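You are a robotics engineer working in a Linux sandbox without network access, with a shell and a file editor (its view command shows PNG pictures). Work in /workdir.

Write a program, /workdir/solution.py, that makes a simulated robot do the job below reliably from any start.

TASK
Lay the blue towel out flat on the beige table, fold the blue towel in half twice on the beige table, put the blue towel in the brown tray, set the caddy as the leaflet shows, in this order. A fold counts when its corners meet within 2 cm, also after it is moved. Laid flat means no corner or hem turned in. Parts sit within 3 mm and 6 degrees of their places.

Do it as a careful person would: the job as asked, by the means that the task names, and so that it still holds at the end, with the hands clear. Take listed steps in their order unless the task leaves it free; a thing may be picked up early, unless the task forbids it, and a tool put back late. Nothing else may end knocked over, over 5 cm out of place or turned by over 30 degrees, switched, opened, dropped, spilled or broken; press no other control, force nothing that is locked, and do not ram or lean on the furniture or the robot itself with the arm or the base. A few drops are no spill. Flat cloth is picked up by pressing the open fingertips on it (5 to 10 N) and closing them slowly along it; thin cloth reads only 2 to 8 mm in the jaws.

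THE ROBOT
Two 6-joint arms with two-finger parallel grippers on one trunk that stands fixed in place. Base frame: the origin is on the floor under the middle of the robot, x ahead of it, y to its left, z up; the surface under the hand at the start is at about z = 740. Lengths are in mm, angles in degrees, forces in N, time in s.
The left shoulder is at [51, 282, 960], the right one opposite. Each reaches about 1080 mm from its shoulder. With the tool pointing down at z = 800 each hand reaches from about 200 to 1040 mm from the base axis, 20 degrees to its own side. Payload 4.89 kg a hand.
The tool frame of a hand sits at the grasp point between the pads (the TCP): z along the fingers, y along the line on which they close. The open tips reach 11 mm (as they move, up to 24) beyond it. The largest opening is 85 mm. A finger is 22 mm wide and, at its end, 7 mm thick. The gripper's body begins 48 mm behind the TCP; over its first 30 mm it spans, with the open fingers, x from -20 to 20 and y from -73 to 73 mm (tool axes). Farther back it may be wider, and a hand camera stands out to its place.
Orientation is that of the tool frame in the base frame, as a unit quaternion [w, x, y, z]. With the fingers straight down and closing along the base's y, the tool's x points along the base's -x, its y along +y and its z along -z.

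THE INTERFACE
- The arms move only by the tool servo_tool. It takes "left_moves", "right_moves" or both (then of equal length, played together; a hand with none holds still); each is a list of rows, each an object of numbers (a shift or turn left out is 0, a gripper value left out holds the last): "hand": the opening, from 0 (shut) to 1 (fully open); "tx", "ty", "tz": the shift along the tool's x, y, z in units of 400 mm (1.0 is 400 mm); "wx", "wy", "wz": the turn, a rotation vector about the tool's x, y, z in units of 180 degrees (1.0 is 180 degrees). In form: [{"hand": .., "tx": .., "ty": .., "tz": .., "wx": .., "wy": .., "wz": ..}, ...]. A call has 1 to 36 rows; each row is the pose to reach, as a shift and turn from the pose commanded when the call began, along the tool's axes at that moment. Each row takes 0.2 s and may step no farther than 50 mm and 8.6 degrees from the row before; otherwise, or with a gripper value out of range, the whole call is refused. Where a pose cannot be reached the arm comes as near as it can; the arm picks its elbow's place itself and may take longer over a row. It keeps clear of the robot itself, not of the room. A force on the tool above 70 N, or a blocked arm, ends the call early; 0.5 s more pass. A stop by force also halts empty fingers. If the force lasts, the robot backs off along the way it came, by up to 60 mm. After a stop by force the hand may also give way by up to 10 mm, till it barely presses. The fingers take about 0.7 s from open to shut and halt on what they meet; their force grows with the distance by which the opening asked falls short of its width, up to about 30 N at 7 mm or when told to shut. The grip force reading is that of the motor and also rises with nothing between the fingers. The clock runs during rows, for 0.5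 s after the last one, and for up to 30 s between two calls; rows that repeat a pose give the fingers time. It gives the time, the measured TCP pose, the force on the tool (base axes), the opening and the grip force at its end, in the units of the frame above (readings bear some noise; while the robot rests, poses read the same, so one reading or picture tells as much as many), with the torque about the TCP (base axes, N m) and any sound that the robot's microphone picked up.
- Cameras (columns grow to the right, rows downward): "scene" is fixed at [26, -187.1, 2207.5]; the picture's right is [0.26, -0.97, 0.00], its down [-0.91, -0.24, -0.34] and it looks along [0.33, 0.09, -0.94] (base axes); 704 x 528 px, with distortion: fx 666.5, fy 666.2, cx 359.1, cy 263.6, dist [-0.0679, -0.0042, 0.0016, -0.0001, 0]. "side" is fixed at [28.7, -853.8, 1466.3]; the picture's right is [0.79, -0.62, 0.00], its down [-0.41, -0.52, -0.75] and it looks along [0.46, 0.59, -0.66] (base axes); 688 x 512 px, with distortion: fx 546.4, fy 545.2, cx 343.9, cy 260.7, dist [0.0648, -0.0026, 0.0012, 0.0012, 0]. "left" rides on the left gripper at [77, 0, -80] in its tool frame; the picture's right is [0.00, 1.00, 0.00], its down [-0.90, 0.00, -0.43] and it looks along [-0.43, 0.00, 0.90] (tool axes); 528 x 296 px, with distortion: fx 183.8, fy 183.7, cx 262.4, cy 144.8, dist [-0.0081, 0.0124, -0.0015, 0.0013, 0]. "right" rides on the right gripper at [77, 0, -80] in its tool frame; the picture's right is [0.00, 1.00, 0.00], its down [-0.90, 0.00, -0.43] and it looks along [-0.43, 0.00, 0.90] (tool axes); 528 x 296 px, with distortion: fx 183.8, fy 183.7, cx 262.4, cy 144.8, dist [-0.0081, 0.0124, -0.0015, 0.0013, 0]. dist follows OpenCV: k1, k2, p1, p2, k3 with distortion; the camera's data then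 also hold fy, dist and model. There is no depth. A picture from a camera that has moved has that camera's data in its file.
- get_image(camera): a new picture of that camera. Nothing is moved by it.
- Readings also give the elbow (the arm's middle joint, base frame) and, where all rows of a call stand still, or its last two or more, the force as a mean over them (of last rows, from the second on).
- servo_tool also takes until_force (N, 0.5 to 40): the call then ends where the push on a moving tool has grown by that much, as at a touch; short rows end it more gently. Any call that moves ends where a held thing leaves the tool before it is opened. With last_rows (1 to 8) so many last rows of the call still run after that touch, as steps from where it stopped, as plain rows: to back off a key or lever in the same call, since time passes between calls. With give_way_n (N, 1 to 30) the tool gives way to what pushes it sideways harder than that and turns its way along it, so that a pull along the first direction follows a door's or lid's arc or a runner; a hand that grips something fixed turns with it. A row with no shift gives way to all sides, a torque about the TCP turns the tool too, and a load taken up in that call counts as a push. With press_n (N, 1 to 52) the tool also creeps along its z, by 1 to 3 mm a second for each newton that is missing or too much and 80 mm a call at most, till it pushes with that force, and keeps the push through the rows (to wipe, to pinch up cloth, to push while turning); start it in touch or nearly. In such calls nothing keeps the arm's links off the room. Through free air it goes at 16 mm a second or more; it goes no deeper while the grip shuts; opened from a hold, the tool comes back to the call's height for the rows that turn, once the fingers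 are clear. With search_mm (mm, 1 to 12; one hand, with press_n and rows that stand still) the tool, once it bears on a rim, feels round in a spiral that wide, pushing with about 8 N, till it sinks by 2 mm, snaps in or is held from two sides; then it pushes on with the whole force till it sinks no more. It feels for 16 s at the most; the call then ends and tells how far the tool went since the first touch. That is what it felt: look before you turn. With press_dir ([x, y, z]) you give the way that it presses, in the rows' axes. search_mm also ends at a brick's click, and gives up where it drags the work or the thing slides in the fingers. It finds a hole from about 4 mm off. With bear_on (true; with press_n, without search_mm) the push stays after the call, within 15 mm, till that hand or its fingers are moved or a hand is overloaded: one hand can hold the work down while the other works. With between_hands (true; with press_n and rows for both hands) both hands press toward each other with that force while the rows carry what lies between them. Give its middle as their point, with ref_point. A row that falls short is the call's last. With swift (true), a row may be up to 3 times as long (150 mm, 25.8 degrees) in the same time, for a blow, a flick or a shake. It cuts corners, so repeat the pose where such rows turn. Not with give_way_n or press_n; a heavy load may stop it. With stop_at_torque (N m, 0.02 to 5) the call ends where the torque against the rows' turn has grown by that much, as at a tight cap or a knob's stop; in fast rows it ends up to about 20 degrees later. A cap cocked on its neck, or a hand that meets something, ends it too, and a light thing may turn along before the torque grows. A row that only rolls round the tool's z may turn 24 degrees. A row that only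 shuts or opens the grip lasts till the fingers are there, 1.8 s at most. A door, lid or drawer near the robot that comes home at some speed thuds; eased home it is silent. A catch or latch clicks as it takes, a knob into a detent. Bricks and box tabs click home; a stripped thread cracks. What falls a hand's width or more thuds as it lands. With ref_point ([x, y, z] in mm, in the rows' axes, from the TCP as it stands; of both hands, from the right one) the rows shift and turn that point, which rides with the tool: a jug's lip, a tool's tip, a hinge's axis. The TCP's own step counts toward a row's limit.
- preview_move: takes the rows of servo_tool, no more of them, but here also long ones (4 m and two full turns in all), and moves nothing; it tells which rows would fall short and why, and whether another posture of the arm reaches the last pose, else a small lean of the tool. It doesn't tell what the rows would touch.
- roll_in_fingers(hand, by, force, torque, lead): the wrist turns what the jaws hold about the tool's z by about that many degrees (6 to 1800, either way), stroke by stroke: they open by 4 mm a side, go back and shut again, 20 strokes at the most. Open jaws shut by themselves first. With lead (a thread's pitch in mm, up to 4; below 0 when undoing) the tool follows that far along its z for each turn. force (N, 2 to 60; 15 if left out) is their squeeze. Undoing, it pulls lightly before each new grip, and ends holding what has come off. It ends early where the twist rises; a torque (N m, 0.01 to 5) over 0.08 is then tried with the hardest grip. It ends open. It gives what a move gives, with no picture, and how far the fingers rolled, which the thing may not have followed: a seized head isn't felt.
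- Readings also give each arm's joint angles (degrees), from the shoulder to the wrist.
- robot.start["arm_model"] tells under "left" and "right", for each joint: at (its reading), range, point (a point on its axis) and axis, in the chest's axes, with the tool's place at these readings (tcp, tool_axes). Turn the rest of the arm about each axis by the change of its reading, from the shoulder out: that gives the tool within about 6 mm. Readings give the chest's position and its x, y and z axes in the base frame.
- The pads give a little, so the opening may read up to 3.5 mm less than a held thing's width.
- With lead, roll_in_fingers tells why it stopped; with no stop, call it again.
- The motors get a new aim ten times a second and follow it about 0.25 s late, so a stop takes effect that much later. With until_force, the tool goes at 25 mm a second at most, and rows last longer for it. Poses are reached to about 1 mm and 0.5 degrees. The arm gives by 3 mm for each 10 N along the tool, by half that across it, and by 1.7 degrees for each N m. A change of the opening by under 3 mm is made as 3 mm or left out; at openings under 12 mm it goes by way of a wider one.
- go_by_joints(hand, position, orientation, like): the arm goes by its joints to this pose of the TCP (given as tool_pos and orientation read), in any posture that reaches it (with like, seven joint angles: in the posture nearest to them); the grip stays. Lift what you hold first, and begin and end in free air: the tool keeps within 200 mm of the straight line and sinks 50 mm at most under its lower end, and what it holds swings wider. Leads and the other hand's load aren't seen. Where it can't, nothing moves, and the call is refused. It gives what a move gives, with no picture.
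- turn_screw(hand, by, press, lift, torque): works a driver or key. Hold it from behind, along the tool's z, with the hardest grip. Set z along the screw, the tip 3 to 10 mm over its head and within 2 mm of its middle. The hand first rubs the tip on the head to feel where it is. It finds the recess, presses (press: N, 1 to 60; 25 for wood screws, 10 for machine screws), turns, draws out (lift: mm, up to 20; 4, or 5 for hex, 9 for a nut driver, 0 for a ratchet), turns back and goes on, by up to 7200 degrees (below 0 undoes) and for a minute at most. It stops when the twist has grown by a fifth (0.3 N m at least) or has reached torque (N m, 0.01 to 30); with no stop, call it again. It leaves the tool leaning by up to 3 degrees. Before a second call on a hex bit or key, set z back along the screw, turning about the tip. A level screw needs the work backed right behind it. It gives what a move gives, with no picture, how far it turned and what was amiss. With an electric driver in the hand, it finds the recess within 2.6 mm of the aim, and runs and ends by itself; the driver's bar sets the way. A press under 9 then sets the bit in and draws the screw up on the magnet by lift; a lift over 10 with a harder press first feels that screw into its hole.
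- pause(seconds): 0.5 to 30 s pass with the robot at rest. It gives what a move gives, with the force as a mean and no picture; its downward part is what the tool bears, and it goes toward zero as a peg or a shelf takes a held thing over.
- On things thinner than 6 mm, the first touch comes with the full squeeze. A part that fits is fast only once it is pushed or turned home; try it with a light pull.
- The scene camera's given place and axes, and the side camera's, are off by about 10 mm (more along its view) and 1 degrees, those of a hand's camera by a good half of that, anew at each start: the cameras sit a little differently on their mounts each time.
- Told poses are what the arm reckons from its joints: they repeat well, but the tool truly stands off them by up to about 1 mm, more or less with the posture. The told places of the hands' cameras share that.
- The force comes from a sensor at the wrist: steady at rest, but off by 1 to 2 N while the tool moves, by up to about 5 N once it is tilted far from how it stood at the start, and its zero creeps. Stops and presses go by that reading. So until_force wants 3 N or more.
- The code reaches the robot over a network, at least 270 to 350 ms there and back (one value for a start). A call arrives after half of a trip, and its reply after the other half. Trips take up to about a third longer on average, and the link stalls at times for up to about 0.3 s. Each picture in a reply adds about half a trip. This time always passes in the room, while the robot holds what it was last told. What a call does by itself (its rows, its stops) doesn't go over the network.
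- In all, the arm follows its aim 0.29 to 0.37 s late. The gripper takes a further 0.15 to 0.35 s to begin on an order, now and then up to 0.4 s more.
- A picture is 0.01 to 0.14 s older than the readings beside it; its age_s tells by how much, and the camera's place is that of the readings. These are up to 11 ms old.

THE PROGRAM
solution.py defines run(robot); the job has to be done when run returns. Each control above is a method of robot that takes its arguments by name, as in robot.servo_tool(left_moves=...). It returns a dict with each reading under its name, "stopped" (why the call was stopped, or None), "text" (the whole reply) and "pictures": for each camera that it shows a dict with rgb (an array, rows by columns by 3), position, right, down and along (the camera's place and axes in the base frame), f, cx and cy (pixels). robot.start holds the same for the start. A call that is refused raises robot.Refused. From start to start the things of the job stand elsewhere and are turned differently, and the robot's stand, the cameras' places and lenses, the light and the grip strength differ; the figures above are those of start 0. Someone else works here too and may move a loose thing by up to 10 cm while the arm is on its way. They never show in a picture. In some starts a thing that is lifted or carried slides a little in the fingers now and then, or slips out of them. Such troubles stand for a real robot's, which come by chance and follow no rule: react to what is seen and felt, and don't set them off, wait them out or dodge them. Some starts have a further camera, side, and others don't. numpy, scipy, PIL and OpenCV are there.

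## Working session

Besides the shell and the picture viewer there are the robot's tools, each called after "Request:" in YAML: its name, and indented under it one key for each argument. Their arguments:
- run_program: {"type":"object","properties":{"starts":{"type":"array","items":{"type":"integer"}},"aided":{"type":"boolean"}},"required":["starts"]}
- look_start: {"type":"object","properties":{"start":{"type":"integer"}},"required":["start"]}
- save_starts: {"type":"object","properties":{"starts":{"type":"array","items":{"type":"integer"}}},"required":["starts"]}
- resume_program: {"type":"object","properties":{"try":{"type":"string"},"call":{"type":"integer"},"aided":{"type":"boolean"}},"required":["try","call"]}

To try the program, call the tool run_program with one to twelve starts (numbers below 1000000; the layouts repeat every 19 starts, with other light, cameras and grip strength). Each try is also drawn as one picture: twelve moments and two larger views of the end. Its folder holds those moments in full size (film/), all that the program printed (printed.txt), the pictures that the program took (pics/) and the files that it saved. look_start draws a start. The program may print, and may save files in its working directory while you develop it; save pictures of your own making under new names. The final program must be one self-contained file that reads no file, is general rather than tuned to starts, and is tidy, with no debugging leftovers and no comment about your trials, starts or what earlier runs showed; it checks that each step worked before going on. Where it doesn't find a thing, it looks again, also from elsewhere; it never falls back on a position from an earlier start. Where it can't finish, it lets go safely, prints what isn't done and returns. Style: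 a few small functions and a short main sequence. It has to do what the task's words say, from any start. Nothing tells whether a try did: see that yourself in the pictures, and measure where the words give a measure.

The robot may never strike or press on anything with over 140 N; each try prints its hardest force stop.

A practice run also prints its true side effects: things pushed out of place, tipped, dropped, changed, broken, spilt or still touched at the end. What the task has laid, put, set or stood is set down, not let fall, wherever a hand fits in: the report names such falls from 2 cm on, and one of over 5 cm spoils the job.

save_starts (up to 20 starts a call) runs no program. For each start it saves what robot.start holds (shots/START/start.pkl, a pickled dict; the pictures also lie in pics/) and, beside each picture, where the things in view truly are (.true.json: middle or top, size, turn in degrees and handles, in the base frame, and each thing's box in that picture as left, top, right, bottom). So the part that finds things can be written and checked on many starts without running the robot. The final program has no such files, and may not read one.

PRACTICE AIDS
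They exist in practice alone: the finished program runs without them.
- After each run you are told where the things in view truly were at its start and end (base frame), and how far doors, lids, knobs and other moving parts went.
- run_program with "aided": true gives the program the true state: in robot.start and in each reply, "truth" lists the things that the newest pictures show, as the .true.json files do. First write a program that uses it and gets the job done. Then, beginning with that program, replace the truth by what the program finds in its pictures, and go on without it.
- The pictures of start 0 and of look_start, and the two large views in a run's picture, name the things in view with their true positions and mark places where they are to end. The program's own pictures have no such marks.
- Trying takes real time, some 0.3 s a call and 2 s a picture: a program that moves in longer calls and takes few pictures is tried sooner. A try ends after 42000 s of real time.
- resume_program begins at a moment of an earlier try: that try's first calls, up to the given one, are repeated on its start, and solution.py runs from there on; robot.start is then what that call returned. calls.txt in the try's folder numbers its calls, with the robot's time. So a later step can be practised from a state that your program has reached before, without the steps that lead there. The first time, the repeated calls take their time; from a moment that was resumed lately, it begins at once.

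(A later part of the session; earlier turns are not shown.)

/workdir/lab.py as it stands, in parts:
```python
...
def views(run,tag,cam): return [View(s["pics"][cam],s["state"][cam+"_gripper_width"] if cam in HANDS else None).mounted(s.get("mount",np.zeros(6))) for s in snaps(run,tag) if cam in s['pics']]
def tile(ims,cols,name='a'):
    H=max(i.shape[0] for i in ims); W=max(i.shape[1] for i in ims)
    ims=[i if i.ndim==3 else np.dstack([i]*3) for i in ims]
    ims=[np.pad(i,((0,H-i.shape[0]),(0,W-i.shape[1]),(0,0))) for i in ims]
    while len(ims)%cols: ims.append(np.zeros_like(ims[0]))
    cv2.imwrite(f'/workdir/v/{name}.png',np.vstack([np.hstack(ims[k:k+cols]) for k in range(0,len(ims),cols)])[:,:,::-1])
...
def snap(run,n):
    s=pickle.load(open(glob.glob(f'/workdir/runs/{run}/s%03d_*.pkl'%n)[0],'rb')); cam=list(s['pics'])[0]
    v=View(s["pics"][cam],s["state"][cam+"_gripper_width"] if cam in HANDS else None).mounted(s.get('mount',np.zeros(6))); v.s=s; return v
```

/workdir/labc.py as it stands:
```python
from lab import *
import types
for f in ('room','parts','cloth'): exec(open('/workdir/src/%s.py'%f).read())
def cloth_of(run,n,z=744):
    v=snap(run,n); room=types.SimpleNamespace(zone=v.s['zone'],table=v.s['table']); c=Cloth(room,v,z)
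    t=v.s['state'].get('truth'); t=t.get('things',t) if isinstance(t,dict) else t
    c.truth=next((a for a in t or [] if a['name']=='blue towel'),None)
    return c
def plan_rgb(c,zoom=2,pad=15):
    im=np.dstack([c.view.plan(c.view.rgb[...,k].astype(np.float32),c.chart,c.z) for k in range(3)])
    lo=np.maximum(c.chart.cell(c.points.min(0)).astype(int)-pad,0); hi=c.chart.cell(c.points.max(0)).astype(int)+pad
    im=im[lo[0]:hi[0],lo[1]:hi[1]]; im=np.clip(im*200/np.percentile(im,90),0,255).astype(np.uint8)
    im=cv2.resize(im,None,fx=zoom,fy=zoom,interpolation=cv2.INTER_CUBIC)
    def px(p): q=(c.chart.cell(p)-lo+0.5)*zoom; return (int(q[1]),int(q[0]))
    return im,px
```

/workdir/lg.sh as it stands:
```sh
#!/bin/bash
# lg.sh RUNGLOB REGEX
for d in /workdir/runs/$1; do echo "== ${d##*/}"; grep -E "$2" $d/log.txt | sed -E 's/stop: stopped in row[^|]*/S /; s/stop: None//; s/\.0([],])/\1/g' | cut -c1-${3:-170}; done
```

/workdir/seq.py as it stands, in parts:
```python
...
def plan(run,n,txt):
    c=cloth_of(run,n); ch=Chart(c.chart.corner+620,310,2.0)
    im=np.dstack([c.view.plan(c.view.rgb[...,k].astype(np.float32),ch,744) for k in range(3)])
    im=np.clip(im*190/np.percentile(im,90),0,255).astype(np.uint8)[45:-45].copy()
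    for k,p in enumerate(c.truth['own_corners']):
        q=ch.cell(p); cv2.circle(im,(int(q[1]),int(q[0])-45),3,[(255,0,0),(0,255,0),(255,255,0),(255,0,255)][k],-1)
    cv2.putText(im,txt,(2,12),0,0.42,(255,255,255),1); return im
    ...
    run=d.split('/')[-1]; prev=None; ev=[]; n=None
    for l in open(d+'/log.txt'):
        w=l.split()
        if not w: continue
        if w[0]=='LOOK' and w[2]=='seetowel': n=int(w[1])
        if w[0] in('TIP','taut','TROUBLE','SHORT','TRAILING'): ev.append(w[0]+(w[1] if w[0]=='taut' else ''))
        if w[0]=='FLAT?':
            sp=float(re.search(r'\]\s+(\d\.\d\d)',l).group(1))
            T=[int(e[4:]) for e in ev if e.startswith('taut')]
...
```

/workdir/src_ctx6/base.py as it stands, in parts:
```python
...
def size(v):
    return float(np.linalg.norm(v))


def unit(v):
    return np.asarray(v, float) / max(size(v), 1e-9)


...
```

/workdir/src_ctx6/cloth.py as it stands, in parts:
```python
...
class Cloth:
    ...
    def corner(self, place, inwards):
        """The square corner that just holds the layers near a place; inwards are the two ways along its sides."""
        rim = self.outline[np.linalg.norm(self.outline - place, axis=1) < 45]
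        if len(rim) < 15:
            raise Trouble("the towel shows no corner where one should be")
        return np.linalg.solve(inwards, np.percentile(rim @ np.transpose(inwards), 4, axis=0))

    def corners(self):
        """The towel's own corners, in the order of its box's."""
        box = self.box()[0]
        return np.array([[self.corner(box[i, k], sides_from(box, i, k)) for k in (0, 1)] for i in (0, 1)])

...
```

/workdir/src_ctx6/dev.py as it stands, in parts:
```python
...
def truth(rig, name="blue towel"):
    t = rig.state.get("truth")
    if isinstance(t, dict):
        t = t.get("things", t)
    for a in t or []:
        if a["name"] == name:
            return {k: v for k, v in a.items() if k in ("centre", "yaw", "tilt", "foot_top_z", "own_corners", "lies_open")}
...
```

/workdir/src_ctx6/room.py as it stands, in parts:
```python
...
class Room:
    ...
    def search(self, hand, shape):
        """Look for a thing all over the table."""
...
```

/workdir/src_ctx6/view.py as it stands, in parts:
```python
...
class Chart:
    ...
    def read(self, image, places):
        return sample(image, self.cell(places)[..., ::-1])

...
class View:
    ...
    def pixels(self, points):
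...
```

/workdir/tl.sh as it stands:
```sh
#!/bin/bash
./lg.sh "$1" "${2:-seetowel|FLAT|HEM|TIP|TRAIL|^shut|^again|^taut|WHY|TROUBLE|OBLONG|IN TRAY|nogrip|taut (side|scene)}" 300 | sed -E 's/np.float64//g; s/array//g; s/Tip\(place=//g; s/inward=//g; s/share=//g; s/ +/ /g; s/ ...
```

```bash
cd /workdir; python3 - <<'E'
import pickle,numpy as np
T=pickle.load(open('truth.pkl','rb'))
for k in range(19):
    t=T[k]; tr=t['towel tray']['centre']; n=[x for x in t if 'leaf' in x or 'card' in x or 'sheet' in x]
    if not n: print(k,list(t)); continue
    lf=t[n[0]]; a=np.radians(lf['yaw']); u=np.array([np.cos(a),np.sin(a)]); v=np.array([u[1],-u[0]]); c=np.array(lf['centre'][:2]); Tc=np.array(tr[:2])+(160,380)
    print(k,n,'T',Tc.round(),'yaw',lf['yaw'],'front corners rel',(c+u*210+v*96-Tc).round(),(c-u*210+v*96-Tc).round())
E
```

```text
0 ['leaflet'] T [ 628. -150.] yaw -77.0 front corners rel [143.  84.] [ 48. 493.]
1 ['blue towel', 'beige table', 'brown tray', 'tooth mug', 'bud jar', 'jar lid', 'guest soap dish', 'pink guest soap', 'basin caddy', 'towel tray']
2 ['leaflet'] T [ 628. -200.] yaw -89.0 front corners rel [ 112. -119.] [104. 301.]
3 ['blue towel', 'beige table', 'brown tray', 'tooth mug', 'bud jar', 'jar lid', 'guest soap dish', 'pink guest soap', 'basin caddy', 'towel tray']
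4 ['blue towel', 'beige table', 'brown tray', 'tooth mug', 'bud jar', 'jar lid', 'guest soap dish', 'pink guest soap', 'towel tray', 'basin caddy']
5 ['blue towel', 'beige table', 'brown tray', 'tooth mug', 'bud jar', 'jar lid', 'guest soap dish', 'pink guest soap', 'basin caddy', 'towel tray']
6 ['blue towel', 'beige table', 'brown tray', 'tooth mug', 'bud jar', 'jar lid', 'guest soap dish', 'pink guest soap', 'basin caddy', 'towel tray']
7 ['blue towel', 'beige table', 'brown tray', 'tooth mug', 'bud jar', 'jar lid', 'guest soap dish', 'pink guest soap', 'basin caddy', 'towel tray']
8 ['leaflet'] T [ 578. -300.] yaw -86.0 front corners rel [ 65. -66.] [ 36. 353.]
9 ['leaflet'] T [ 578. -300.] yaw -89.0 front corners rel [  79. -143.] [ 71. 277.]
10 ['leaflet'] T [ 678. -100.] yaw -81.0 front corners rel [122. -58.] [ 56. 356.]
11 ['leaflet'] T [728. -50.] yaw -92.0 front corners rel [  73. -105.] [ 87. 315.]
12 ['blue towel', 'beige table', 'brown tray', 'tooth mug', 'bud jar', 'jar lid', 'guest soap dish', 'pink guest soap', 'basin caddy', 'towel tray']
13 ['blue towel', 'beige table', 'brown tray', 'tooth mug', 'bud jar', 'jar lid', 'guest soap dish', 'pink guest soap', 'basin caddy', 'towel tray']
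14 ['leaflet'] T [ 578. -300.] yaw -85.0 front corners rel [141. -87.] [104. 332.]
15 ['leaflet'] T [ 628. -150.] yaw -100.0 front corners rel [79. 24.] [152. 437.]
16 ['leaflet'] T [ 628. -150.] yaw -95.0 front corners rel [ 41. -48.] [ 78. 371.]
17 ['blue towel', 'beige table', 'brown tray', 'tooth mug', 'bud jar', 'jar lid', 'guest soap dish', 'pink guest soap', 'basin caddy', 'towel tray']
18 ['leaflet'] T [628.  50.] yaw -91.0 front corners rel [  80. -110.] [ 88. 310.]
```

```bash
cd /workdir; cat > nf.py <<'E'
import sys,re
from labc import *
exec(open('seq.py').read().split('ims=[]')[0].split('\n',4)[4])
ims=[]
for d in sorted(glob.glob('runs/'+sys.argv[1])):
    run=d.split('/')[-1]; L=[l.split() for l in open(d+'/log.txt') if l.split()]
    seen=set()
    for i,w in enumerate(L):
        if w[0]=='LOOK' and w[2]=='seetowel': n=int(w[1])
        if w[0]=='FLAT?':
            l=' '.join(w); sp=float(re.search(r'\]\s+(\d\.\d\d)',l).group(1))
            ok=L[i+1][0]=='LOOK' and L[i+1][2]=='pinch' if i+1<len(L) else False
            if sp>0.9 and not (run[-2:]=='53' and n>70):
                try: ims.append(plan(run,n,'%s #%d %.2f %s %s'%(run[-2:],n,sp,'OK' if ok else '',re.findall(r'\[([^]]*)\]',l)[1].replace('.',''))))
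                except IndexError: pass
print(len(ims)); tile(ims,6)
E
python3 nf.py '027_*'
```

```text
26
```

View /workdir/v/a.png

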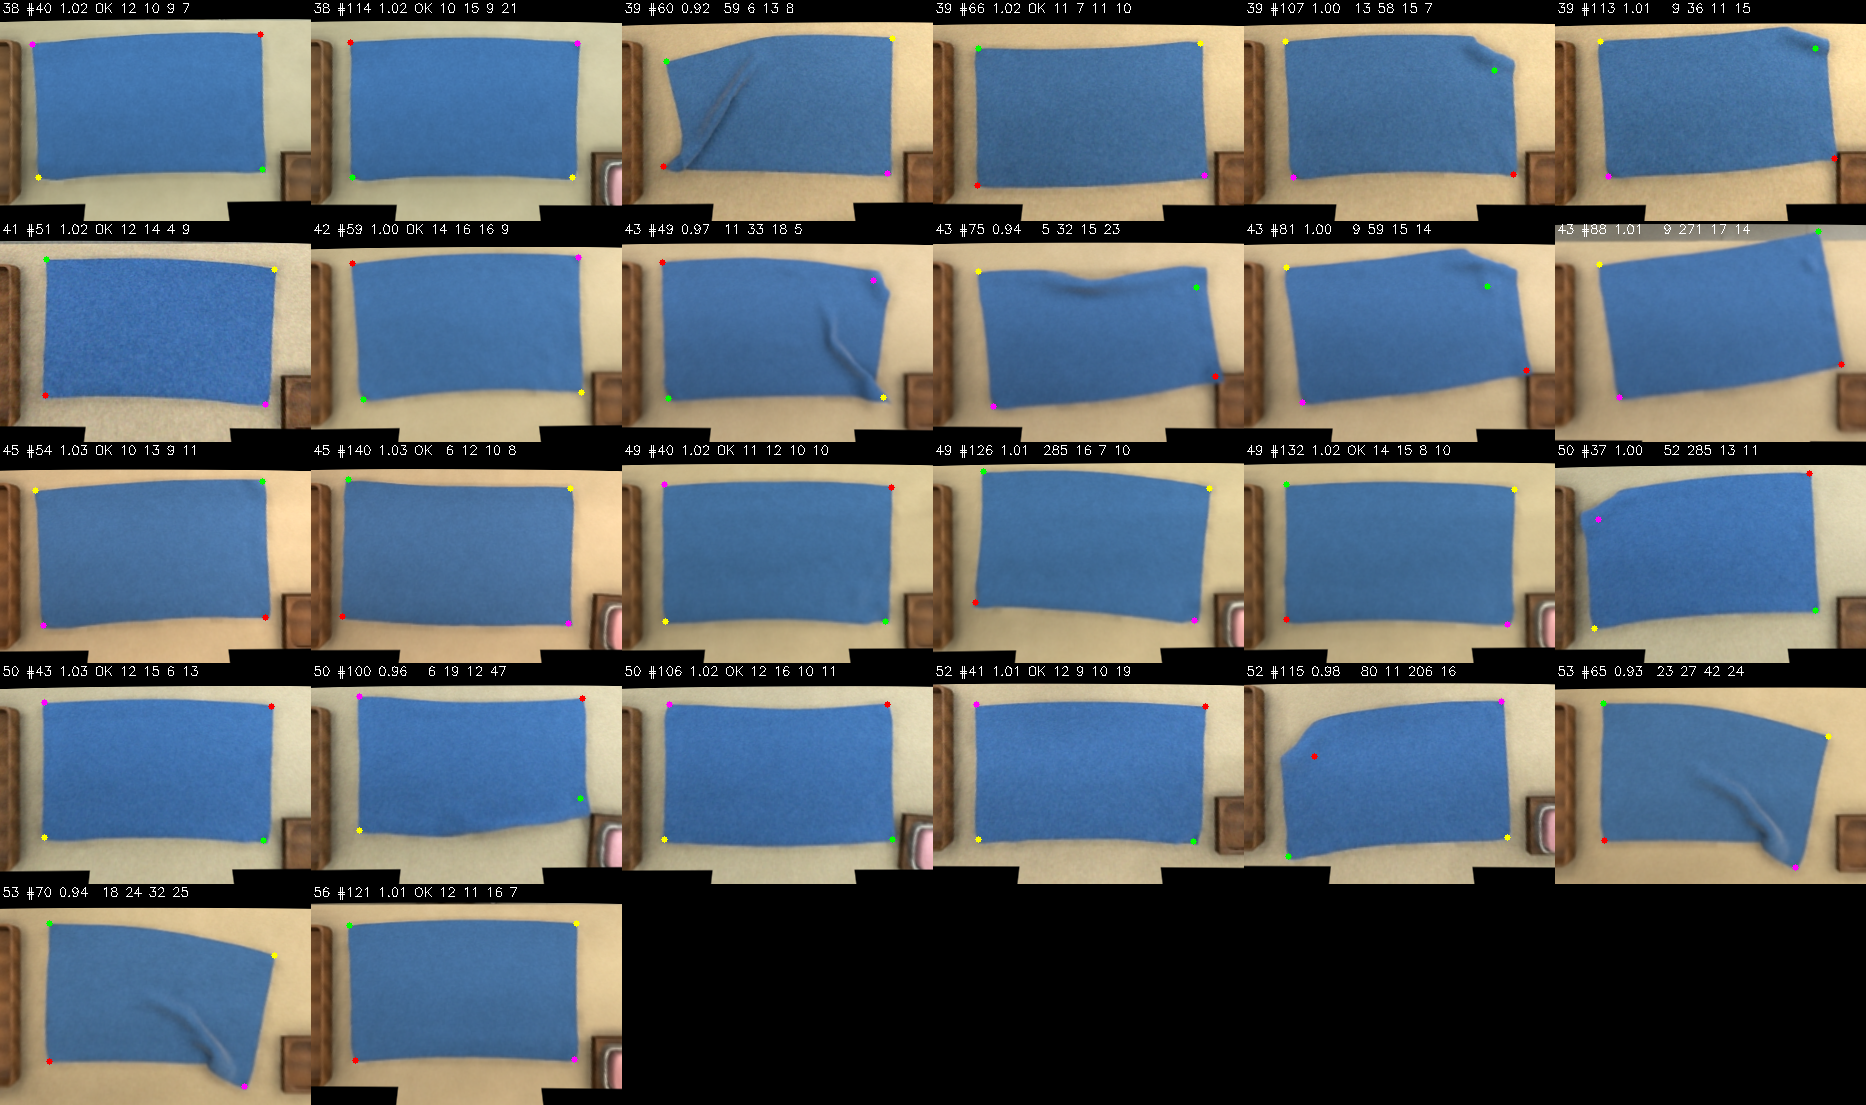

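```bash
cd /workdir; ./tl.sh '027_start39' 'WHY' 260; sed -n '1,400p' runs/027_start39/calls.txt | grep -iE "short|reach" | head -5 | cut -c1-400; python3 - <<'E'
import pickle
s=pickle.load(open('/workdir/shots/1/start.pkl','rb'))
for j in s['arm_model']['right']['joints']: print(j)
E
./tl.sh '027_start[45][136]' 'WHY' 200 | awk '!s[$7 $8 $9 $10]++' | head -20
```

```text
== 027_start39
WHY t=283.3 the right arm fell short {'right': ([796., 128., 793.], -61, [-3., -1.], [799.8, 128.5, 865.2], [28, 78.2, 0, 3.3, 83.2, 89.2, 89.3]}
WHY t=287.6 the right arm fell short {'right': ([ 430., -605., 1050.], 0, [0., 0.], [797.9, 127.5, 876.2], [28, 78.5, 0, 1.1, 81.2, 89.2, 89.3]}
WHY t=288.7 the right arm fell short {'right': ([ 750., -54., 1120.], 0, [-0., 0.], [796.7, 127.4, 889. ], [28.1, 77.2, 0, 1.9, 81.1, 89.4, 89.4]}
WHY t=307.3 the right arm fell short {'right': ([796., 127., 793.], -60, [-3., -2.], [799.6, 128.7, 865.8], [28.1, 78.3, 0, 3.2, 83.1, 89.6, 87.7]}
WHY t=311.8 the right arm fell short {'right': ([ 430., -605., 1050.], 0, [0., 0.], [798.5, 128. , 878.7], [28.1, 77.9, 0, 2, 81.8, 89.6, 87.7]}
WHY t=629.4 the right arm fell short {'right': ([ 871., -443., 898.], 91, [-30., -0.], [ 844.3, -443.3, 824.3], [-10, 80.5, 0, 1.7, 52.9, 94.9, -99.7]}
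WHY t=630.5 the right arm fell short {'right': ([ 748., -431., 1010.], 0, [0., 0.], [ 842.4, -442.6, 842.8], [-10, 78.6, 0, 2.9, 52.4, 94.9, -99.7]}
WHY t=634.9 the right arm fell short {'right': ([ 430., -605., 1050.], 0, [-0., 0.], [ 839.9, -442.5, 861.6], [-10, 77.2, 0, 2.9, 51.4, 94.9, -99.7]}
WHY t=636.0 the right arm fell short {'right': ([ 430., -605., 1050.], 0, [0., 0.], [ 837.9, -442.7, 880.1], [-10.1, 75.4, 0, 3.9, 51, 94.9, -99.8]}
WHY t=638.9 the right arm fell short {'right': ([ 750., -54., 1120.], 0, [0., 0.], [ 836.6, -442.8, 889.9], [-10.1, 75.7, 0, 1.8, 49.4, 94.9, -99.9]}
== 027_start41
WHY t=465.3 the right arm fell short {'right': ([ 494., -375., 795.], 0, [ -1., -15.], [507.9, -89.9, 889.5], [28.2, 21.7, 0, 102.2, 116.4, 103, 28.9]}
WHY t=690.4 stopped in row 12 (right hand): the held thing left the tool; the commanded pose is now the measured one {'right': ([ 550., -458., 1085.], 0, [0., 0.], [ 543.8, -16.9, 1116. ], [27.5, 16.9
WHY t=204.8 the right arm fell short {'right': ([ 308., -486., 795.], -78, [-1., 2.], [ 307.8, -486.7, 803. ], [-47.2, -12.6, 0, 159.1, 145, 89.4, 30.2]}
WHY t=305.7 the right arm fell short {'right': ([ 321., -488., 750.], -51, [1., 2.], [ 320.5, -487.6, 787.1], [-46.6, -5.3, 0, 159.3, 152.8, 87.9, 4.3]}
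WHY t=489.6 the right arm fell short {'right': ([ 314., -499., 750.], -46, [-0., 3.], [ 314.8, -499.1, 772.2], [-49.3, -0.2, 0, 159.5, 156.8, 88.2, -3.4]}
WHY t=504.8 the right arm fell short {'right': ([ 316., -497., 750.], -46, [-0., 3.], [ 315.4, -497.4, 774.6], [-48.8, -1, 0, 159.7, 156.8, 88.3, -3]}
WHY t=563.2 the right arm fell short {'right': ([ 315., -494., 750.], -47, [-1., 3.], [ 314.9, -493.2, 778.5], [-48.1, -2.7, 0, 159.4, 154.2, 88.4, -1]}
WHY t=711.5 the right arm fell short {'right': ([ 317., -494., 750.], -48, [-0., 3.], [ 316.4, -493.8, 782.2], [-47.9, -3.7, 0, 159.2, 153.7, 88.4, 0.3]}
WHY t=891.1 stopped in row 8 (left hand): the held thing left the tool; the commanded pose is now the measured one {'left': ([537., -40., 805.], 0, [0., 0.], [421. , 155.9, 804.2], [18.8, 14.7, 0, 131
WHY t=480.7 the right arm fell short {'right': ([ 320., -354., 794.], -45, [1., 2.], [ 320.2, -354.2, 806.4], [-18.3, -12.3, 0, 159.1, 147.4, 87.6, 26.5]}
WHY t=550.3 the right arm fell short {'right': ([ 318., -351., 794.], -48, [1., 2.], [ 318.5, -350.3, 807.9], [-17.2, -12.9, 0, 159, 146.7, 87.9, 31.2]}
WHY t=984.5 the right arm fell short {'right': ([ 344., -322., 795.], -4, [ -1., -15.], [368.8, -29.6, 890.3], [41.2, 15.8, 0, 109.4, 114.4, 100.4, 46.5]}
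WHY t=980.1 the left arm fell short {'left': ([352., 241., 795.], -2, [-0., 15.], [347.7, -44.8, 884.3], [48.6, 22.1, 0, 101.4, 112.3, 100.1, 47.6]}Traceback (most recent call last):
  File "<stdin>", line 3, in <module>
KeyError: 'joints'
```

```bash
cd /workdir; cat > cz.py <<'E'
# close-ups around the true corners in the look that follows a fold
import sys,re
from labc import *
ims=[]
for d in sorted(glob.glob('runs/'+sys.argv[1])):
    run=d.split('/')[-1]; L=[l.split() for l in open(d+'/log.txt') if l.split()]; want=None
    for i,w in enumerate(L):
        if w[0]=='SHORT': want=w[1]
        if w[0]=='TROUBLE': want=None
        if w[0]=='LOOK' and w[2]=='pinch' and want==sys.argv[2]:
            want=None
            try: v=snap(run,int(w[1]))
            except IndexError: continue
            t=v.s['state']['truth']; t=t.get('things',t) if isinstance(t,dict) else t
            C=np.array([a for a in t if a['name']=='blue towel'][0]['own_corners'],float)
            C=C[np.linalg.norm((C-v.origin)[:,:2],axis=1)<150]; C=C[C[:,2].argsort()]
            m=v.pixels(C.mean(0)).astype(int); R=45
            im=np.pad(v.rgb,((R,R),(R,R),(0,0)))[m[1]+15:m[1]+2*R+15,m[0]:m[0]+2*R]
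            im=np.clip(im*(210./np.percentile(im,90)),0,255).astype(np.uint8); im=cv2.resize(im,None,fx=3.4,fy=3.4,interpolation=cv2.INTER_CUBIC)
            for k,p in enumerate(v.pixels(C)): cv2.circle(im,tuple(((p-m+(R,R-15)+0.5)*3.4).astype(int).tolist()),2,[(255,0,0),(0,255,0),(255,255,0),(255,0,255)][k],-1)
            cv2.putText(im,run[-2:]+' z'+str((C[:,2]-740).astype(int)),(2,12),0,0.45,(255,255,255),1); ims.append(im)
tile(ims,6)
E
python3 cz.py '02[67]_*' 1; cp v/a.png v/b.png; python3 cz.py '02[67]_*' 2; python3 -c "
import cv2,numpy as np
cv2.imwrite('v/a.png',np.vstack([cv2.imread('v/b.png'),cv2.imread('v/a.png')]))"
```

```text
(no output)
```

View /workdir/v/a.png

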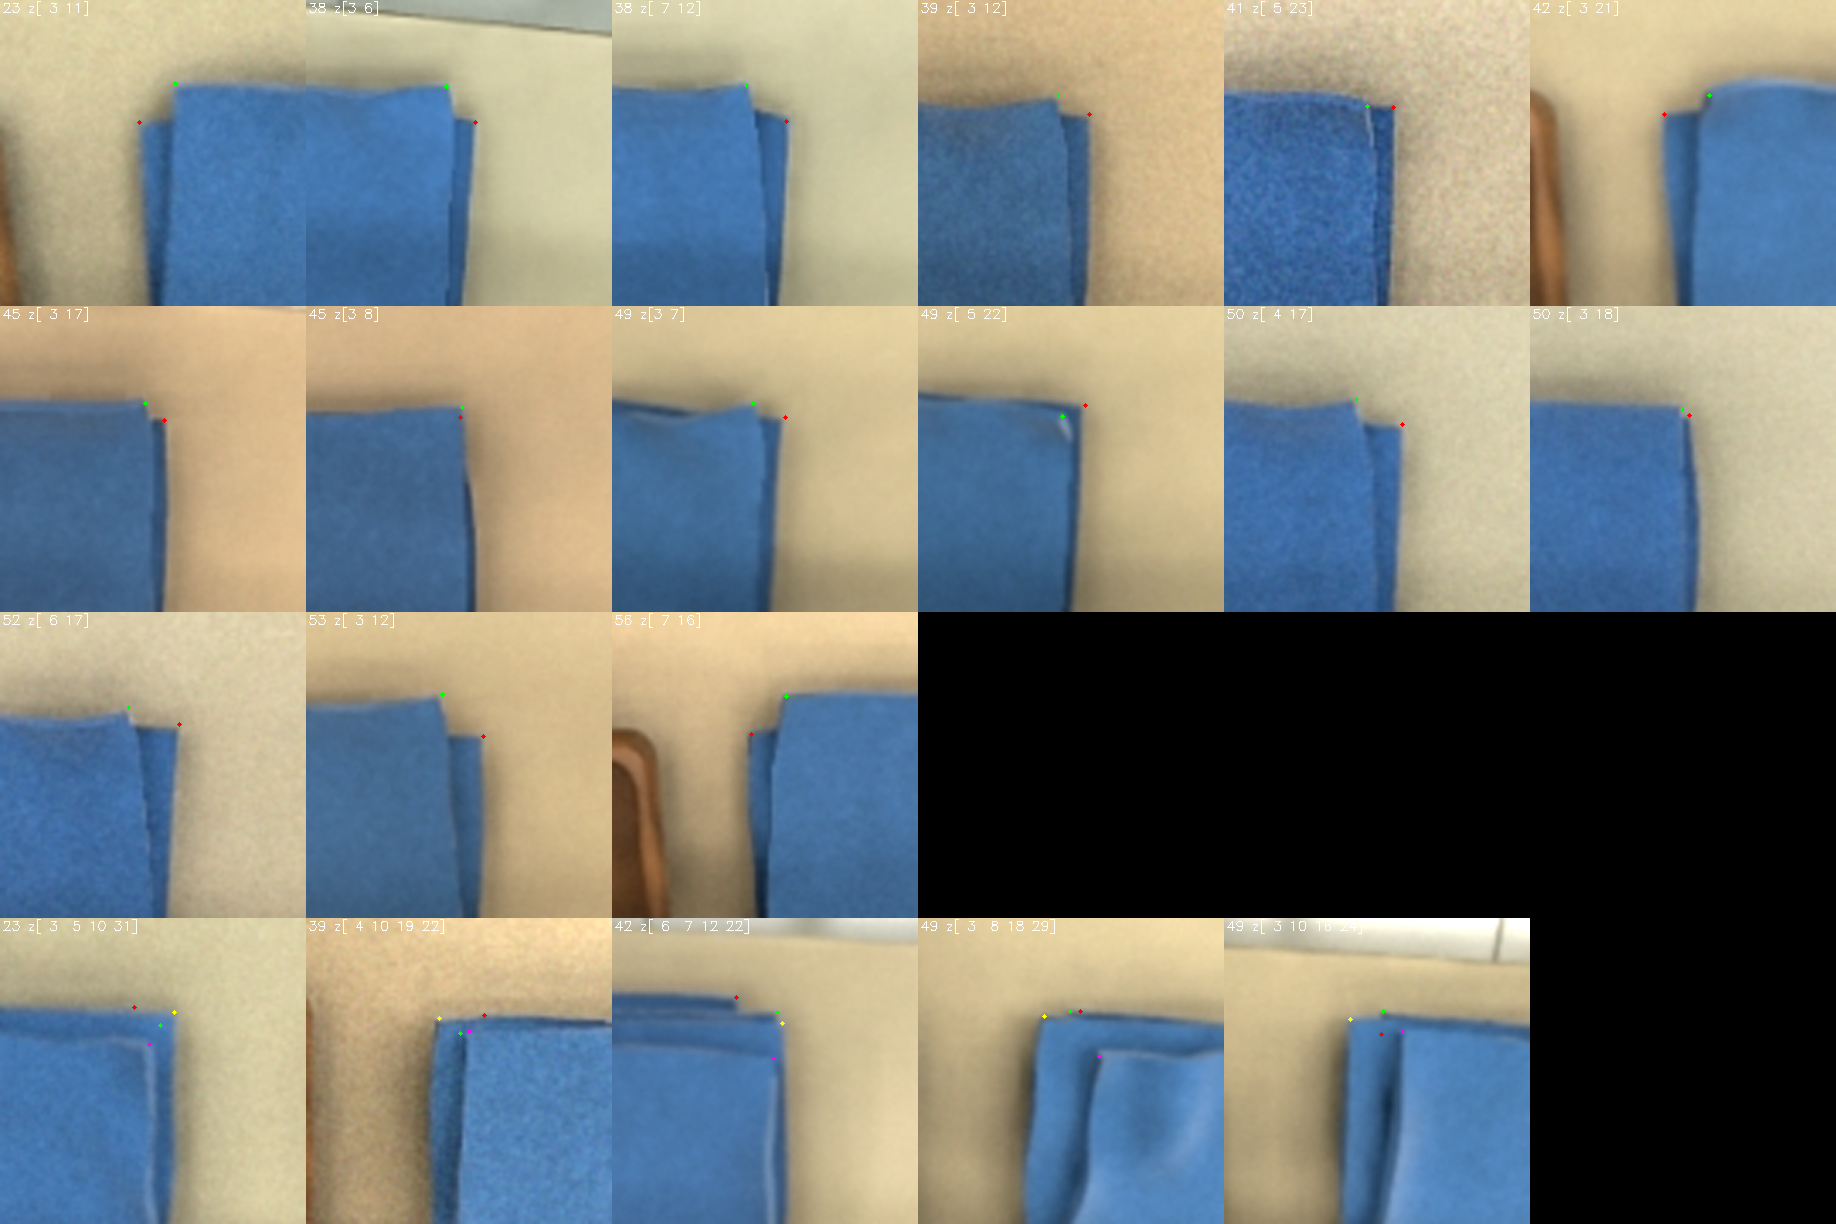

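```bash
cd /workdir; cat > cons.py <<'E'
import sys,re
from labc import *
for d in sorted(glob.glob('runs/'+sys.argv[1])):
    run=d.split('/')[-1]; L=[l.split() for l in open(d+'/log.txt') if l.split()]; want=None
    for i,w in enumerate(L):
        if w[0]=='SHORT': want='f'+w[1]
        if w[0]=='PEEK' and w[2]=='hung': want='tray'
        if w[0]=='TROUBLE': want=None
        if w[0]=='LOOK' and w[2]=='seetowel' and want in('f2','tray'):
            z0=745 if want=='tray' else 740
            try: c=cloth_of(run,int(w[1]),z0+14)
            except IndexError: continue
            C=np.array(c.truth['own_corners'],float); C=C[C[:,2].argsort()]
            K=c.corners(); i,k=np.unravel_index(np.linalg.norm(K-C[:,:2].mean(0),axis=-1).argmin(),(2,2))
            a,b=K[i,1-k]-K[i,k],K[1-i,k]-K[i,k]
            if size(a)<size(b): a,b=b,a
            far=K[i,k]+a; side=K[i,k]+b
            print(run[-2:],want,'len %.1f wid %.1f'%(size(a),size(b)),'along',((far-C[:,:2])@unit(a)).round(),'L1+L4 %.0f L2+L3 %.0f'%(((far-C[[0,3],:2])@unit(a)).sum(),((far-C[[1,2],:2])@unit(a)).sum()),'across',((side-C[:,:2])@unit(b)).round(), C[:,2]-z0)
            want=None
E
python3 cons.py '02[67]_*'
```

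```text
23 f2 len 234.0 wid 138.0 along [220. 229. 234. 226.] L1+L4 446 L2+L3 463 across [138. 132. 137. 129.] [ 3.  5. 10. 31.]
23 tray len 238.4 wid 139.0 along [221. 232. 233. 230.] L1+L4 451 L2+L3 465 across [132. 130. 134. 127.] [ 3.  6. 11. 29.]
39 f2 len 236.6 wid 140.7 along [215. 224. 231. 222.] L1+L4 437 L2+L3 455 across [140. 135. 140. 137.] [ 4. 10. 19. 22.]
42 f2 len 233.9 wid 147.3 along [216. 230. 232. 229.] L1+L4 446 L2+L3 462 across [147. 142. 139. 129.] [ 6.  7. 12. 22.]
42 tray len 238.0 wid 142.8 along [234. 216. 232. 231.] L1+L4 466 L2+L3 448 across [137. 148. 138. 131.] [ 3.  6. 10. 19.]
45 f2 len 240.9 wid 140.5 along [217. 222. 235. 223.] L1+L4 440 L2+L3 457 across [139. 139. 142. 137.] [ 3.  8. 15. 37.]
45 f2 len 240.2 wid 144.2 along [218. 225. 235. 216.] L1+L4 434 L2+L3 460 across [144. 140. 145. 143.] [ 4.  9. 16. 21.]
49 f2 len 237.8 wid 139.5 along [217. 221. 231. 212.] L1+L4 429 L2+L3 453 across [141. 141. 140. 129.] [ 3.  8. 18. 29.]
49 tray len 240.0 wid 138.9 along [226. 231. 233. 217.] L1+L4 443 L2+L3 464 across [137. 134. 136. 136.] [ 3.  7. 19. 27.]
49 f2 len 238.0 wid 140.1 along [220. 222. 233. 215.] L1+L4 436 L2+L3 455 across [134. 143. 141. 138.] [ 3. 10. 16. 24.]
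49 tray len 237.9 wid 143.1 along [227. 231. 231. 213.] L1+L4 440 L2+L3 462 across [115. 130. 135. 140.] [ 3.  5.  9. 15.]
50 f2 len 245.0 wid 139.5 along [215. 225. 230. 211.] L1+L4 427 L2+L3 455 across [132. 139. 138. 133.] [ 3. 13. 31. 31.]
52 f2 len 245.8 wid 141.9 along [212. 218. 240. 217.] L1+L4 429 L2+L3 458 across [142. 142. 142. 133.] [ 3.  8. 16. 32.]
```

```bash
cd /workdir; ./lg.sh '027_start49' 'PEEK|^shut|^low|^touch|seetowel' 150 | tail -9; ./lg.sh '027_start[34][29]' 'PEEK.*(hung|low|opened|shut)|^shut|seetowel' 150 | grep -B3 -A3 hung;  python3 show.py 027_start49 left,right $(ls runs/027_start49 | grep -E 'hung' | tail -1 | cut -c2-4 | awk '{print $1-1","$1+0","$1+1","$1+2","$1+3","$1+4}') 2 640
```

```text
LOOK 162 seetowel right t=1072.6 ('(386,-258,750) (395,-257,743) (391,-252,764) (389,-270,756)', 0.26)
touch 0.6 t=1084.4 S | r [446.1, -252.5, 765.8] F [0.1, 0.3, 2.6] w 61.5 g 1.6
shut t=1088.2  | r [446.4, -240.6, 782.6] F [0.6, 0.4, 0.4] w 11.2 g 19.0
PEEK 165 shut right t=1088.2 ('(405,-261,771) (421,-263,749) (401,-244,792) (411,-270,778)', 0.24)
PEEK 166 hung right t=1095.0 ('(470,-488,1008) (479,-484,986) (447,-497,1013) (466,-493,1023)', 0.07)
low -30 t=1101.4  | r [643.7, -441.6, 798.9] F [0.7, -0.2, -0.1] w 9.5 g 16.2
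PEEK 167 low right t=1101.4 ('(660,-483,790) (665,-472,767) (645,-494,805) (666,-489,802)', 0.25)
PEEK 168 opened right t=1104.1 ('(653,-480,793) (661,-472,773) (638,-495,803) (660,-483,802)', 0.24)
LOOK 169 seetowel right t=1111.2 ('(679,-487,750) (675,-472,748) (661,-498,760) (679,-492,754)', 0.26)
LOOK 86 seetowel right t=596.9 ('(627,-270,750) (621,-262,744) (625,-268,762) (622,-278,759)', 0.27)
shut t=611.8  | r [678.6, -250.6, 782.4] F [-0.3, 1.2, 0.7] w 10.3 g 34.5
PEEK 89 shut right t=611.8 ('(633,-254,765) (628,-265,759) (629,-244,798) (632,-266,775)', 0.24)
PEEK 90 hung right t=618.3 ('(655,-489,991) (663,-512,813) (631,-497,1014) (672,-487,1001)', 0.1)
PEEK 91 low right t=624.9 ('(840,-488,781) (734,-486,749) (831,-498,809) (858,-486,783)', 0.23)
PEEK 92 opened right t=627.4 ('(838,-488,781) (734,-486,749) (826,-504,797) (841,-497,799)', 0.23)
LOOK 93 seetowel right t=650.6 ('(865,-485,748) (734,-486,749) (861,-500,758) (872,-496,754)', 0.25)
--
LOOK 81 seetowel left t=529.2 ('(355,520,762) (345,522,752) (342,520,747) (338,506,746)', 0.27)
shut t=549.7  | l [395.7, 498.5, 783.6] F [-0.2, -0.6, -1.2] w 10.9 g 28.4
PEEK 84 shut left t=549.7 ('(356,503,798) (354,514,767) (349,513,761) (345,506,757)', 0.24)
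PEEK 85 hung left t=556.8 ('(396,-26,1025) (421,-31,990) (422,-25,982) (404,-13,976)', 0.07)
PEEK 86 low left t=563.1 ('(596,-25,814) (606,-33,773) (605,-30,763) (594,-13,770)', 0.25)
PEEK 87 opened left t=565.8 ('(576,-32,825) (592,-26,810) (602,-29,789) (589,-13,775)', 0.24)
LOOK 88 seetowel right t=577.0 ('(623,-25,764) (624,-18,755) (626,-18,748) (607,-9,751)', 0.27)
--
LOOK 66 seetowel right t=423.4 ('(418,-255,769) (409,-275,758) (407,-265,748) (407,-261,743)', 0.27)
shut t=438.9  | r [465.2, -244.4, 781.8] F [0.9, 0, 0] w 13.6 g 21.5
PEEK 69 shut right t=438.9 ('(420,-232,794) (415,-263,796) (420,-272,766) (422,-266,756)', 0.24)
PEEK 70 hung right t=445.5 ('(424,-485,1011) (432,-484,1023) (464,-494,1007) (464,-498,983)', 0.07)
PEEK 71 low right t=451.9 ('(628,-490,810) (638,-487,816) (656,-489,784) (654,-492,772)', 0.24)
PEEK 72 opened right t=454.4 ('(614,-491,811) (648,-484,812) (655,-480,794) (648,-493,776)', 0.24)
LOOK 73 seetowel right t=461.5 ('(659,-494,772) (675,-494,764) (673,-492,752) (668,-495,748)', 0.27)
--
LOOK 162 seetowel right t=1072.6 ('(386,-258,750) (395,-257,743) (391,-252,764) (389,-270,756)', 0.26)
shut t=1088.2  | r [446.4, -240.6, 782.6] F [0.6, 0.4, 0.4] w 11.2 g 19.0
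PEEK 165 shut right t=1088.2 ('(405,-261,771) (421,-263,749) (401,-244,792) (411,-270,778)', 0.24)
PEEK 166 hung right t=1095.0 ('(470,-488,1008) (479,-484,986) (447,-497,1013) (466,-493,1023)', 0.07)
PEEK 167 low right t=1101.4 ('(660,-483,790) (665,-472,767) (645,-494,805) (666,-489,802)', 0.25)
PEEK 168 opened right t=1104.1 ('(653,-480,793) (661,-472,773) (638,-495,803) (660,-483,802)', 0.24)
LOOK 169 seetowel right t=1111.2 ('(679,-487,750) (675,-472,748) (661,-498,760) (679,-492,754)', 0.26)
```

View /workdir/v/a.png

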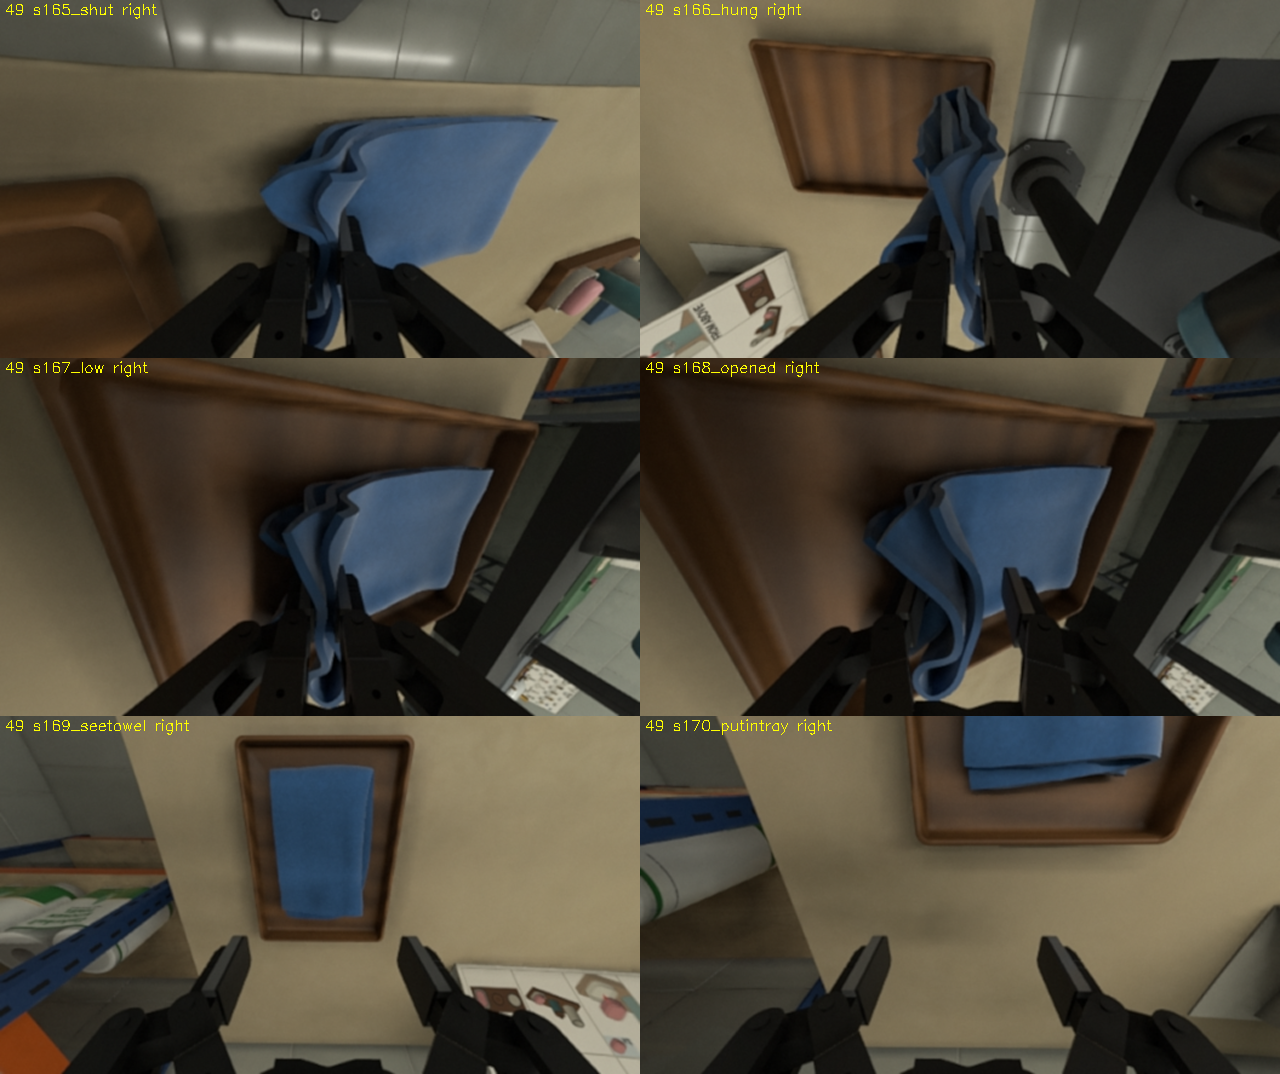

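```bash
cd /workdir; cat > reg.py <<'E'
import sys,glob,re,numpy as np
num=lambda s:[float(x) for x in re.findall(r'-?\d+\.?\d*',s)]
for fold in '12':
  print('fold',fold,': run hand swings | end-corner (way,aside) length | seen-true corner | top-bottom after (way,aside) z')
  for d in sorted(glob.glob('runs/'+sys.argv[1])):
    last={}; n=0
    for l in open(d+'/log.txt'):
        w=l.split()
        if not w: continue
        if w[0]=='TROUBLE': last={}; n=0
        if w[0]=='SHORT' and w[1]==fold:
            m=re.search(r'corner \[(.*?)\] end \[(.*?)\] length (\S+)',l); last[w[2]]=(np.array(num(m[1])),np.array(num(m[2])),float(m[3])); n+=1
        if w[0]=='LOOK' and w[2]=='seetowel' and last:
            C=np.array(re.findall(r'\((-?\d+),(-?\d+),(\d+)\)',l),float)
            for h,(c,e,L) in last.items():
                s=1 if h=='left' else -1
                way,aside=(np.array([-1,0]),np.array([0,-s])) if fold=='1' else (np.array([0,s]),np.array([1,0]))
                K=C[np.linalg.norm(C[:,:2]-c,axis=1)<60]; K=K[K[:,2].argsort()]
                f=lambda v:'(%3.0f,%3.0f)'%(v[:2]@way,v[:2]@aside)
                print(d[-2:],h[0],n//len(last),'|',f(e-c),L,'|',f(c-K[0,:2]),'|',*[f(k-K[0])+'z%d'%(k[2]-740) for k in K[1:]],'top-hand',f(K[-1,:2]-e))
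            last={}; n=0
E
python3 reg.py '02[67]_*' | sort -s -k2,2 | awk '{print}' | grep -v '^fold' | awk '{k=(NF>13&&$0~/z.*z/)?2:1; print k, $0}' | sort -s -k1,1
```

```text
1 23 l 1 | (-42, 18) 139.0 | (  1,  1) | ( -6, -7)z4 top-hand ( 35,-26)
1 38 l 1 | (-31, 34) 137.0 | (  1,  2) | ( 13, 12)z6 top-hand ( 43,-24)
1 38 l 1 | (-34, 35) 139.5 | (  3, -0) | ( 13, 15)z12 top-hand ( 44,-20)
1 39 l 1 | (-35, 35) 139.5 | (  1,  1) | (  7, 11)z12 top-hand ( 41,-25)
1 41 l 2 | (-38, 34) 139.5 | (  1,  1) | (  3,  9)z23 top-hand ( 40,-26)
1 42 l 2 | (-48, 10) 139.0 | (  2, 13) | (  3, 14)z10 top-hand ( 49, -8)
1 45 l 4 | (-44, 30) 141.0 | ( -2, -2) | (  7,  6)z17 top-hand ( 53,-22)
1 45 l 5 | (-35, 26) 139.5 | (  0, -1) | (  4, -1)z8 top-hand ( 39,-26)
1 49 l 2 | (-38, 41) 138.0 | ( -1,  0) | (  5, 12)z7 top-hand ( 44,-29)
1 49 l 4 | (-48, 36) 140.5 | (  8,  1) | ( -1,  8)z22 top-hand ( 39,-30)
1 50 l 1 | (-35, 38) 137.0 | (  3, -0) | ( 10, 16)z17 top-hand ( 42,-21)
1 50 l 2 | (-39, 28) 140.0 | (  0, -2) | (  4,  2)z18 top-hand ( 42,-24)
1 52 l 1 | (-37, 38) 141.0 | (  2,  1) | (  7, 18)z17 top-hand ( 42,-21)
1 53 l 1 | (-31, 38) 139.5 | (  0, -3) | ( 17, 13)z12 top-hand ( 48,-22)
1 56 l 1 | (-42, 18) 139.0 | ( -4, -1) | ( -4, -8)z20 top-hand ( 41,-26)
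1 23 r 1 | (-35, 36) 141.5 | (  7,  3) | ( 14, 13)z11 top-hand ( 42,-26)
1 38 r 1 | (-44, 16) 140.5 | (  3,  0) | ( -1, -8)z14 top-hand ( 39,-24)
1 38 r 1 | (-40, 12) 137.0 | ( -1,  1) | ( -5, -9)z23 top-hand ( 36,-22)
1 39 r 1 | (-43,  9) 141.5 | (  1, -1) | ( -8,-11)z19 top-hand ( 34,-19)
1 41 r 2 | (-47, 14) 138.5 | (  4,  2) | (  3, -6)z8 top-hand ( 46,-22)
1 42 r 2 | (-36, 42) 139.0 | (  0, -1) | (  9, 15)z21 top-hand ( 45,-27)
1 45 r 4 | (-47, 17) 142.0 | (  3, -0) | ( -2, -4)z21 top-hand ( 42,-21)
1 45 r 5 | (-46, 14) 142.0 | ( -3,  0) | ( -5,-10)z18 top-hand ( 44,-24)
1 49 r 2 | (-40, 12) 142.0 | ( -0, -4) | (  0, -4)z8 top-hand ( 40,-13)
1 49 r 4 | (-37, 16) 140.5 | (  2, -1) | (  8, -2)z15 top-hand ( 43,-16)
1 50 r 1 | (-42, 11) 142.0 | ( -1,  2) | ( -3,-16)z18 top-hand ( 41,-29)
1 50 r 2 | (-38, 11) 139.5 | ( -4,  2) | (  6,-12)z12 top-hand ( 48,-25)
1 52 r 1 | (-41, 12) 139.0 | ( -1,  1) | ( -2, -9)z16 top-hand ( 40,-23)
1 53 r 1 | (-42, 12) 139.0 | ( -9, -1) | ( -4,-12)z4 top-hand ( 48,-23)
1 56 r 1 | (-34, 34) 140.0 | (  4,  1) | ( 15, 13)z16 top-hand ( 45,-22)
2 23 l 3 | (-38, 46) 226.0 | ( 11,  0) | (  9,  6)z5 ( 14,  1)z10 (  6,  9)z31 top-hand ( 32,-37)
2 42 l 3 | (-34, 48) 225.0 | ( 16,  5) | ( 14,  4)z7 ( 16,  7)z12 ( 14, 17)z22 top-hand ( 32,-36)
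2 39 r 3 | (-36, 44) 226.5 | (  8,  2) | (  8,  6)z10 ( 16,  1)z19 (  6,  4)z22 top-hand ( 34,-43)
2 45 r 5 | (-33, 44) 221.0 | (  4, -1) | (  5,  1)z8 ( 18,  0)z15 (  6,  3)z37 top-hand ( 35,-40)
2 45 r 5 | (-33, 49) 231.0 | (  7, -1) | (  7,  4)z9 ( 17, -1)z16 ( -2,  1)z21 top-hand ( 24,-47)
2 49 r 5 | (-34, 45) 228.0 | (  6,  2) | (  4,  0)z8 ( 14,  2)z18 ( -6, 11)z29 top-hand ( 22,-36)
2 49 r 5 | (-33, 47) 228.5 | (  2, -6) | (  1, -9)z10 ( 13, -6)z16 ( -5, -4)z24 top-hand ( 26,-45)
2 50 r 5 | (-39, 42) 239.5 | ( 10, -6) | ( 11, -5)z13 ( 15, -3)z31 ( -4, -1)z31 top-hand ( 25,-37)
2 52 r 4 | (-26, 46) 223.0 | ( 10,  3) | (  6,  0)z8 ( 27,  2)z16 (  4,  9)z32 top-hand ( 20,-40)
```

```bash
cd /workdir
for a in 39:106 39:112 43:48 43:74 43:80 43:87 50:36 52:114 49:39 38:39 45:53; do ./lg.sh 027_start${a%:*} "PEEK ${a#*:} taut|LOOK $((${a#*:}+1)) " | tr '\n' ' ' | sed -E 's/PEEK|LOOK|t=[0-9.]+|side|scene|seetowel|right|left//g; s/ +/ /g'; echo; done
```

```text
== 027_start39 106 taut ('(744,150,1049) (769,166,804) (708,-283,808) (750,-253,1038)', 0.2) 107 ('(878,175,743) (671,137,744) (613,-281,743) (885,-264,743)', 0.97) 
== 027_start39 112 taut ('(789,194,850) (748,151,1023) (748,-254,1039) (761,-254,798)', 0.24) 113 ('(846,195,743) (627,157,743) (613,-273,743) (882,-256,743)', 0.99) 
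== 027_start43 48 taut ('(649,-334,809) (700,-304,1038) (698,100,1038) (718,103,796)', 0.16) 49 ('(562,-331,748) (834,-319,743) (833,110,767) (599,91,743)', 0.94) 
== 027_start43 74 taut ('(730,156,848) (715,121,1017) (702,-318,1041) (718,-288,779)', 0.19) 75 ('(791,153,765) (612,114,743) (581,-321,746) (851,-291,743)', 0.91) 
== 027_start43 80 taut ('(729,156,863) (695,105,1002) (698,-309,1052) (736,-292,798)', 0.25) 81 ('(779,152,757) (611,74,743) (572,-327,745) (842,-295,743)', 0.96) 
== 027_start43 88 ('(767,161,743) (500,114,738) (567,-323,746) (833,-284,743)', 0.99) 
== 027_start50 36 taut ('(728,66,783) (747,61,1043) (750,-369,1064) (775,-383,792)', 0.13) 37 ('(588,47,746) (861,59,751) (897,-384,743) (679,-375,743)', 0.97) 
== 027_start52 114 taut ('(528,-509,805) (431,-509,1050) (434,-96,1042) (420,-85,778)', 0.12) 115 ('(404,-473,743) (604,-524,743) (566,-86,744) (294,-98,750)', 0.96) 
== 027_start49 39 taut ('(513,170,792) (554,142,1051) (548,-251,1069) (510,-281,810)', 0.2) 40 ('(420,177,743) (688,164,751) (689,-276,743) (415,-277,743)', 0.98) 
== 027_start38 39 taut ('(403,64,781) (450,57,1045) (449,-362,1041) (441,-387,793)', 0.19) 40 ('(298,58,743) (569,62,753) (584,-386,743) (318,-398,743)', 1.0) 
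== 027_start45 53 taut ('(652,153,1051) (645,160,793) (601,-285,811) (651,-260,1036)', 0.17) 54 ('(780,169,749) (508,163,743) (526,-291,745) (796,-276,743)', 1.0) 
```

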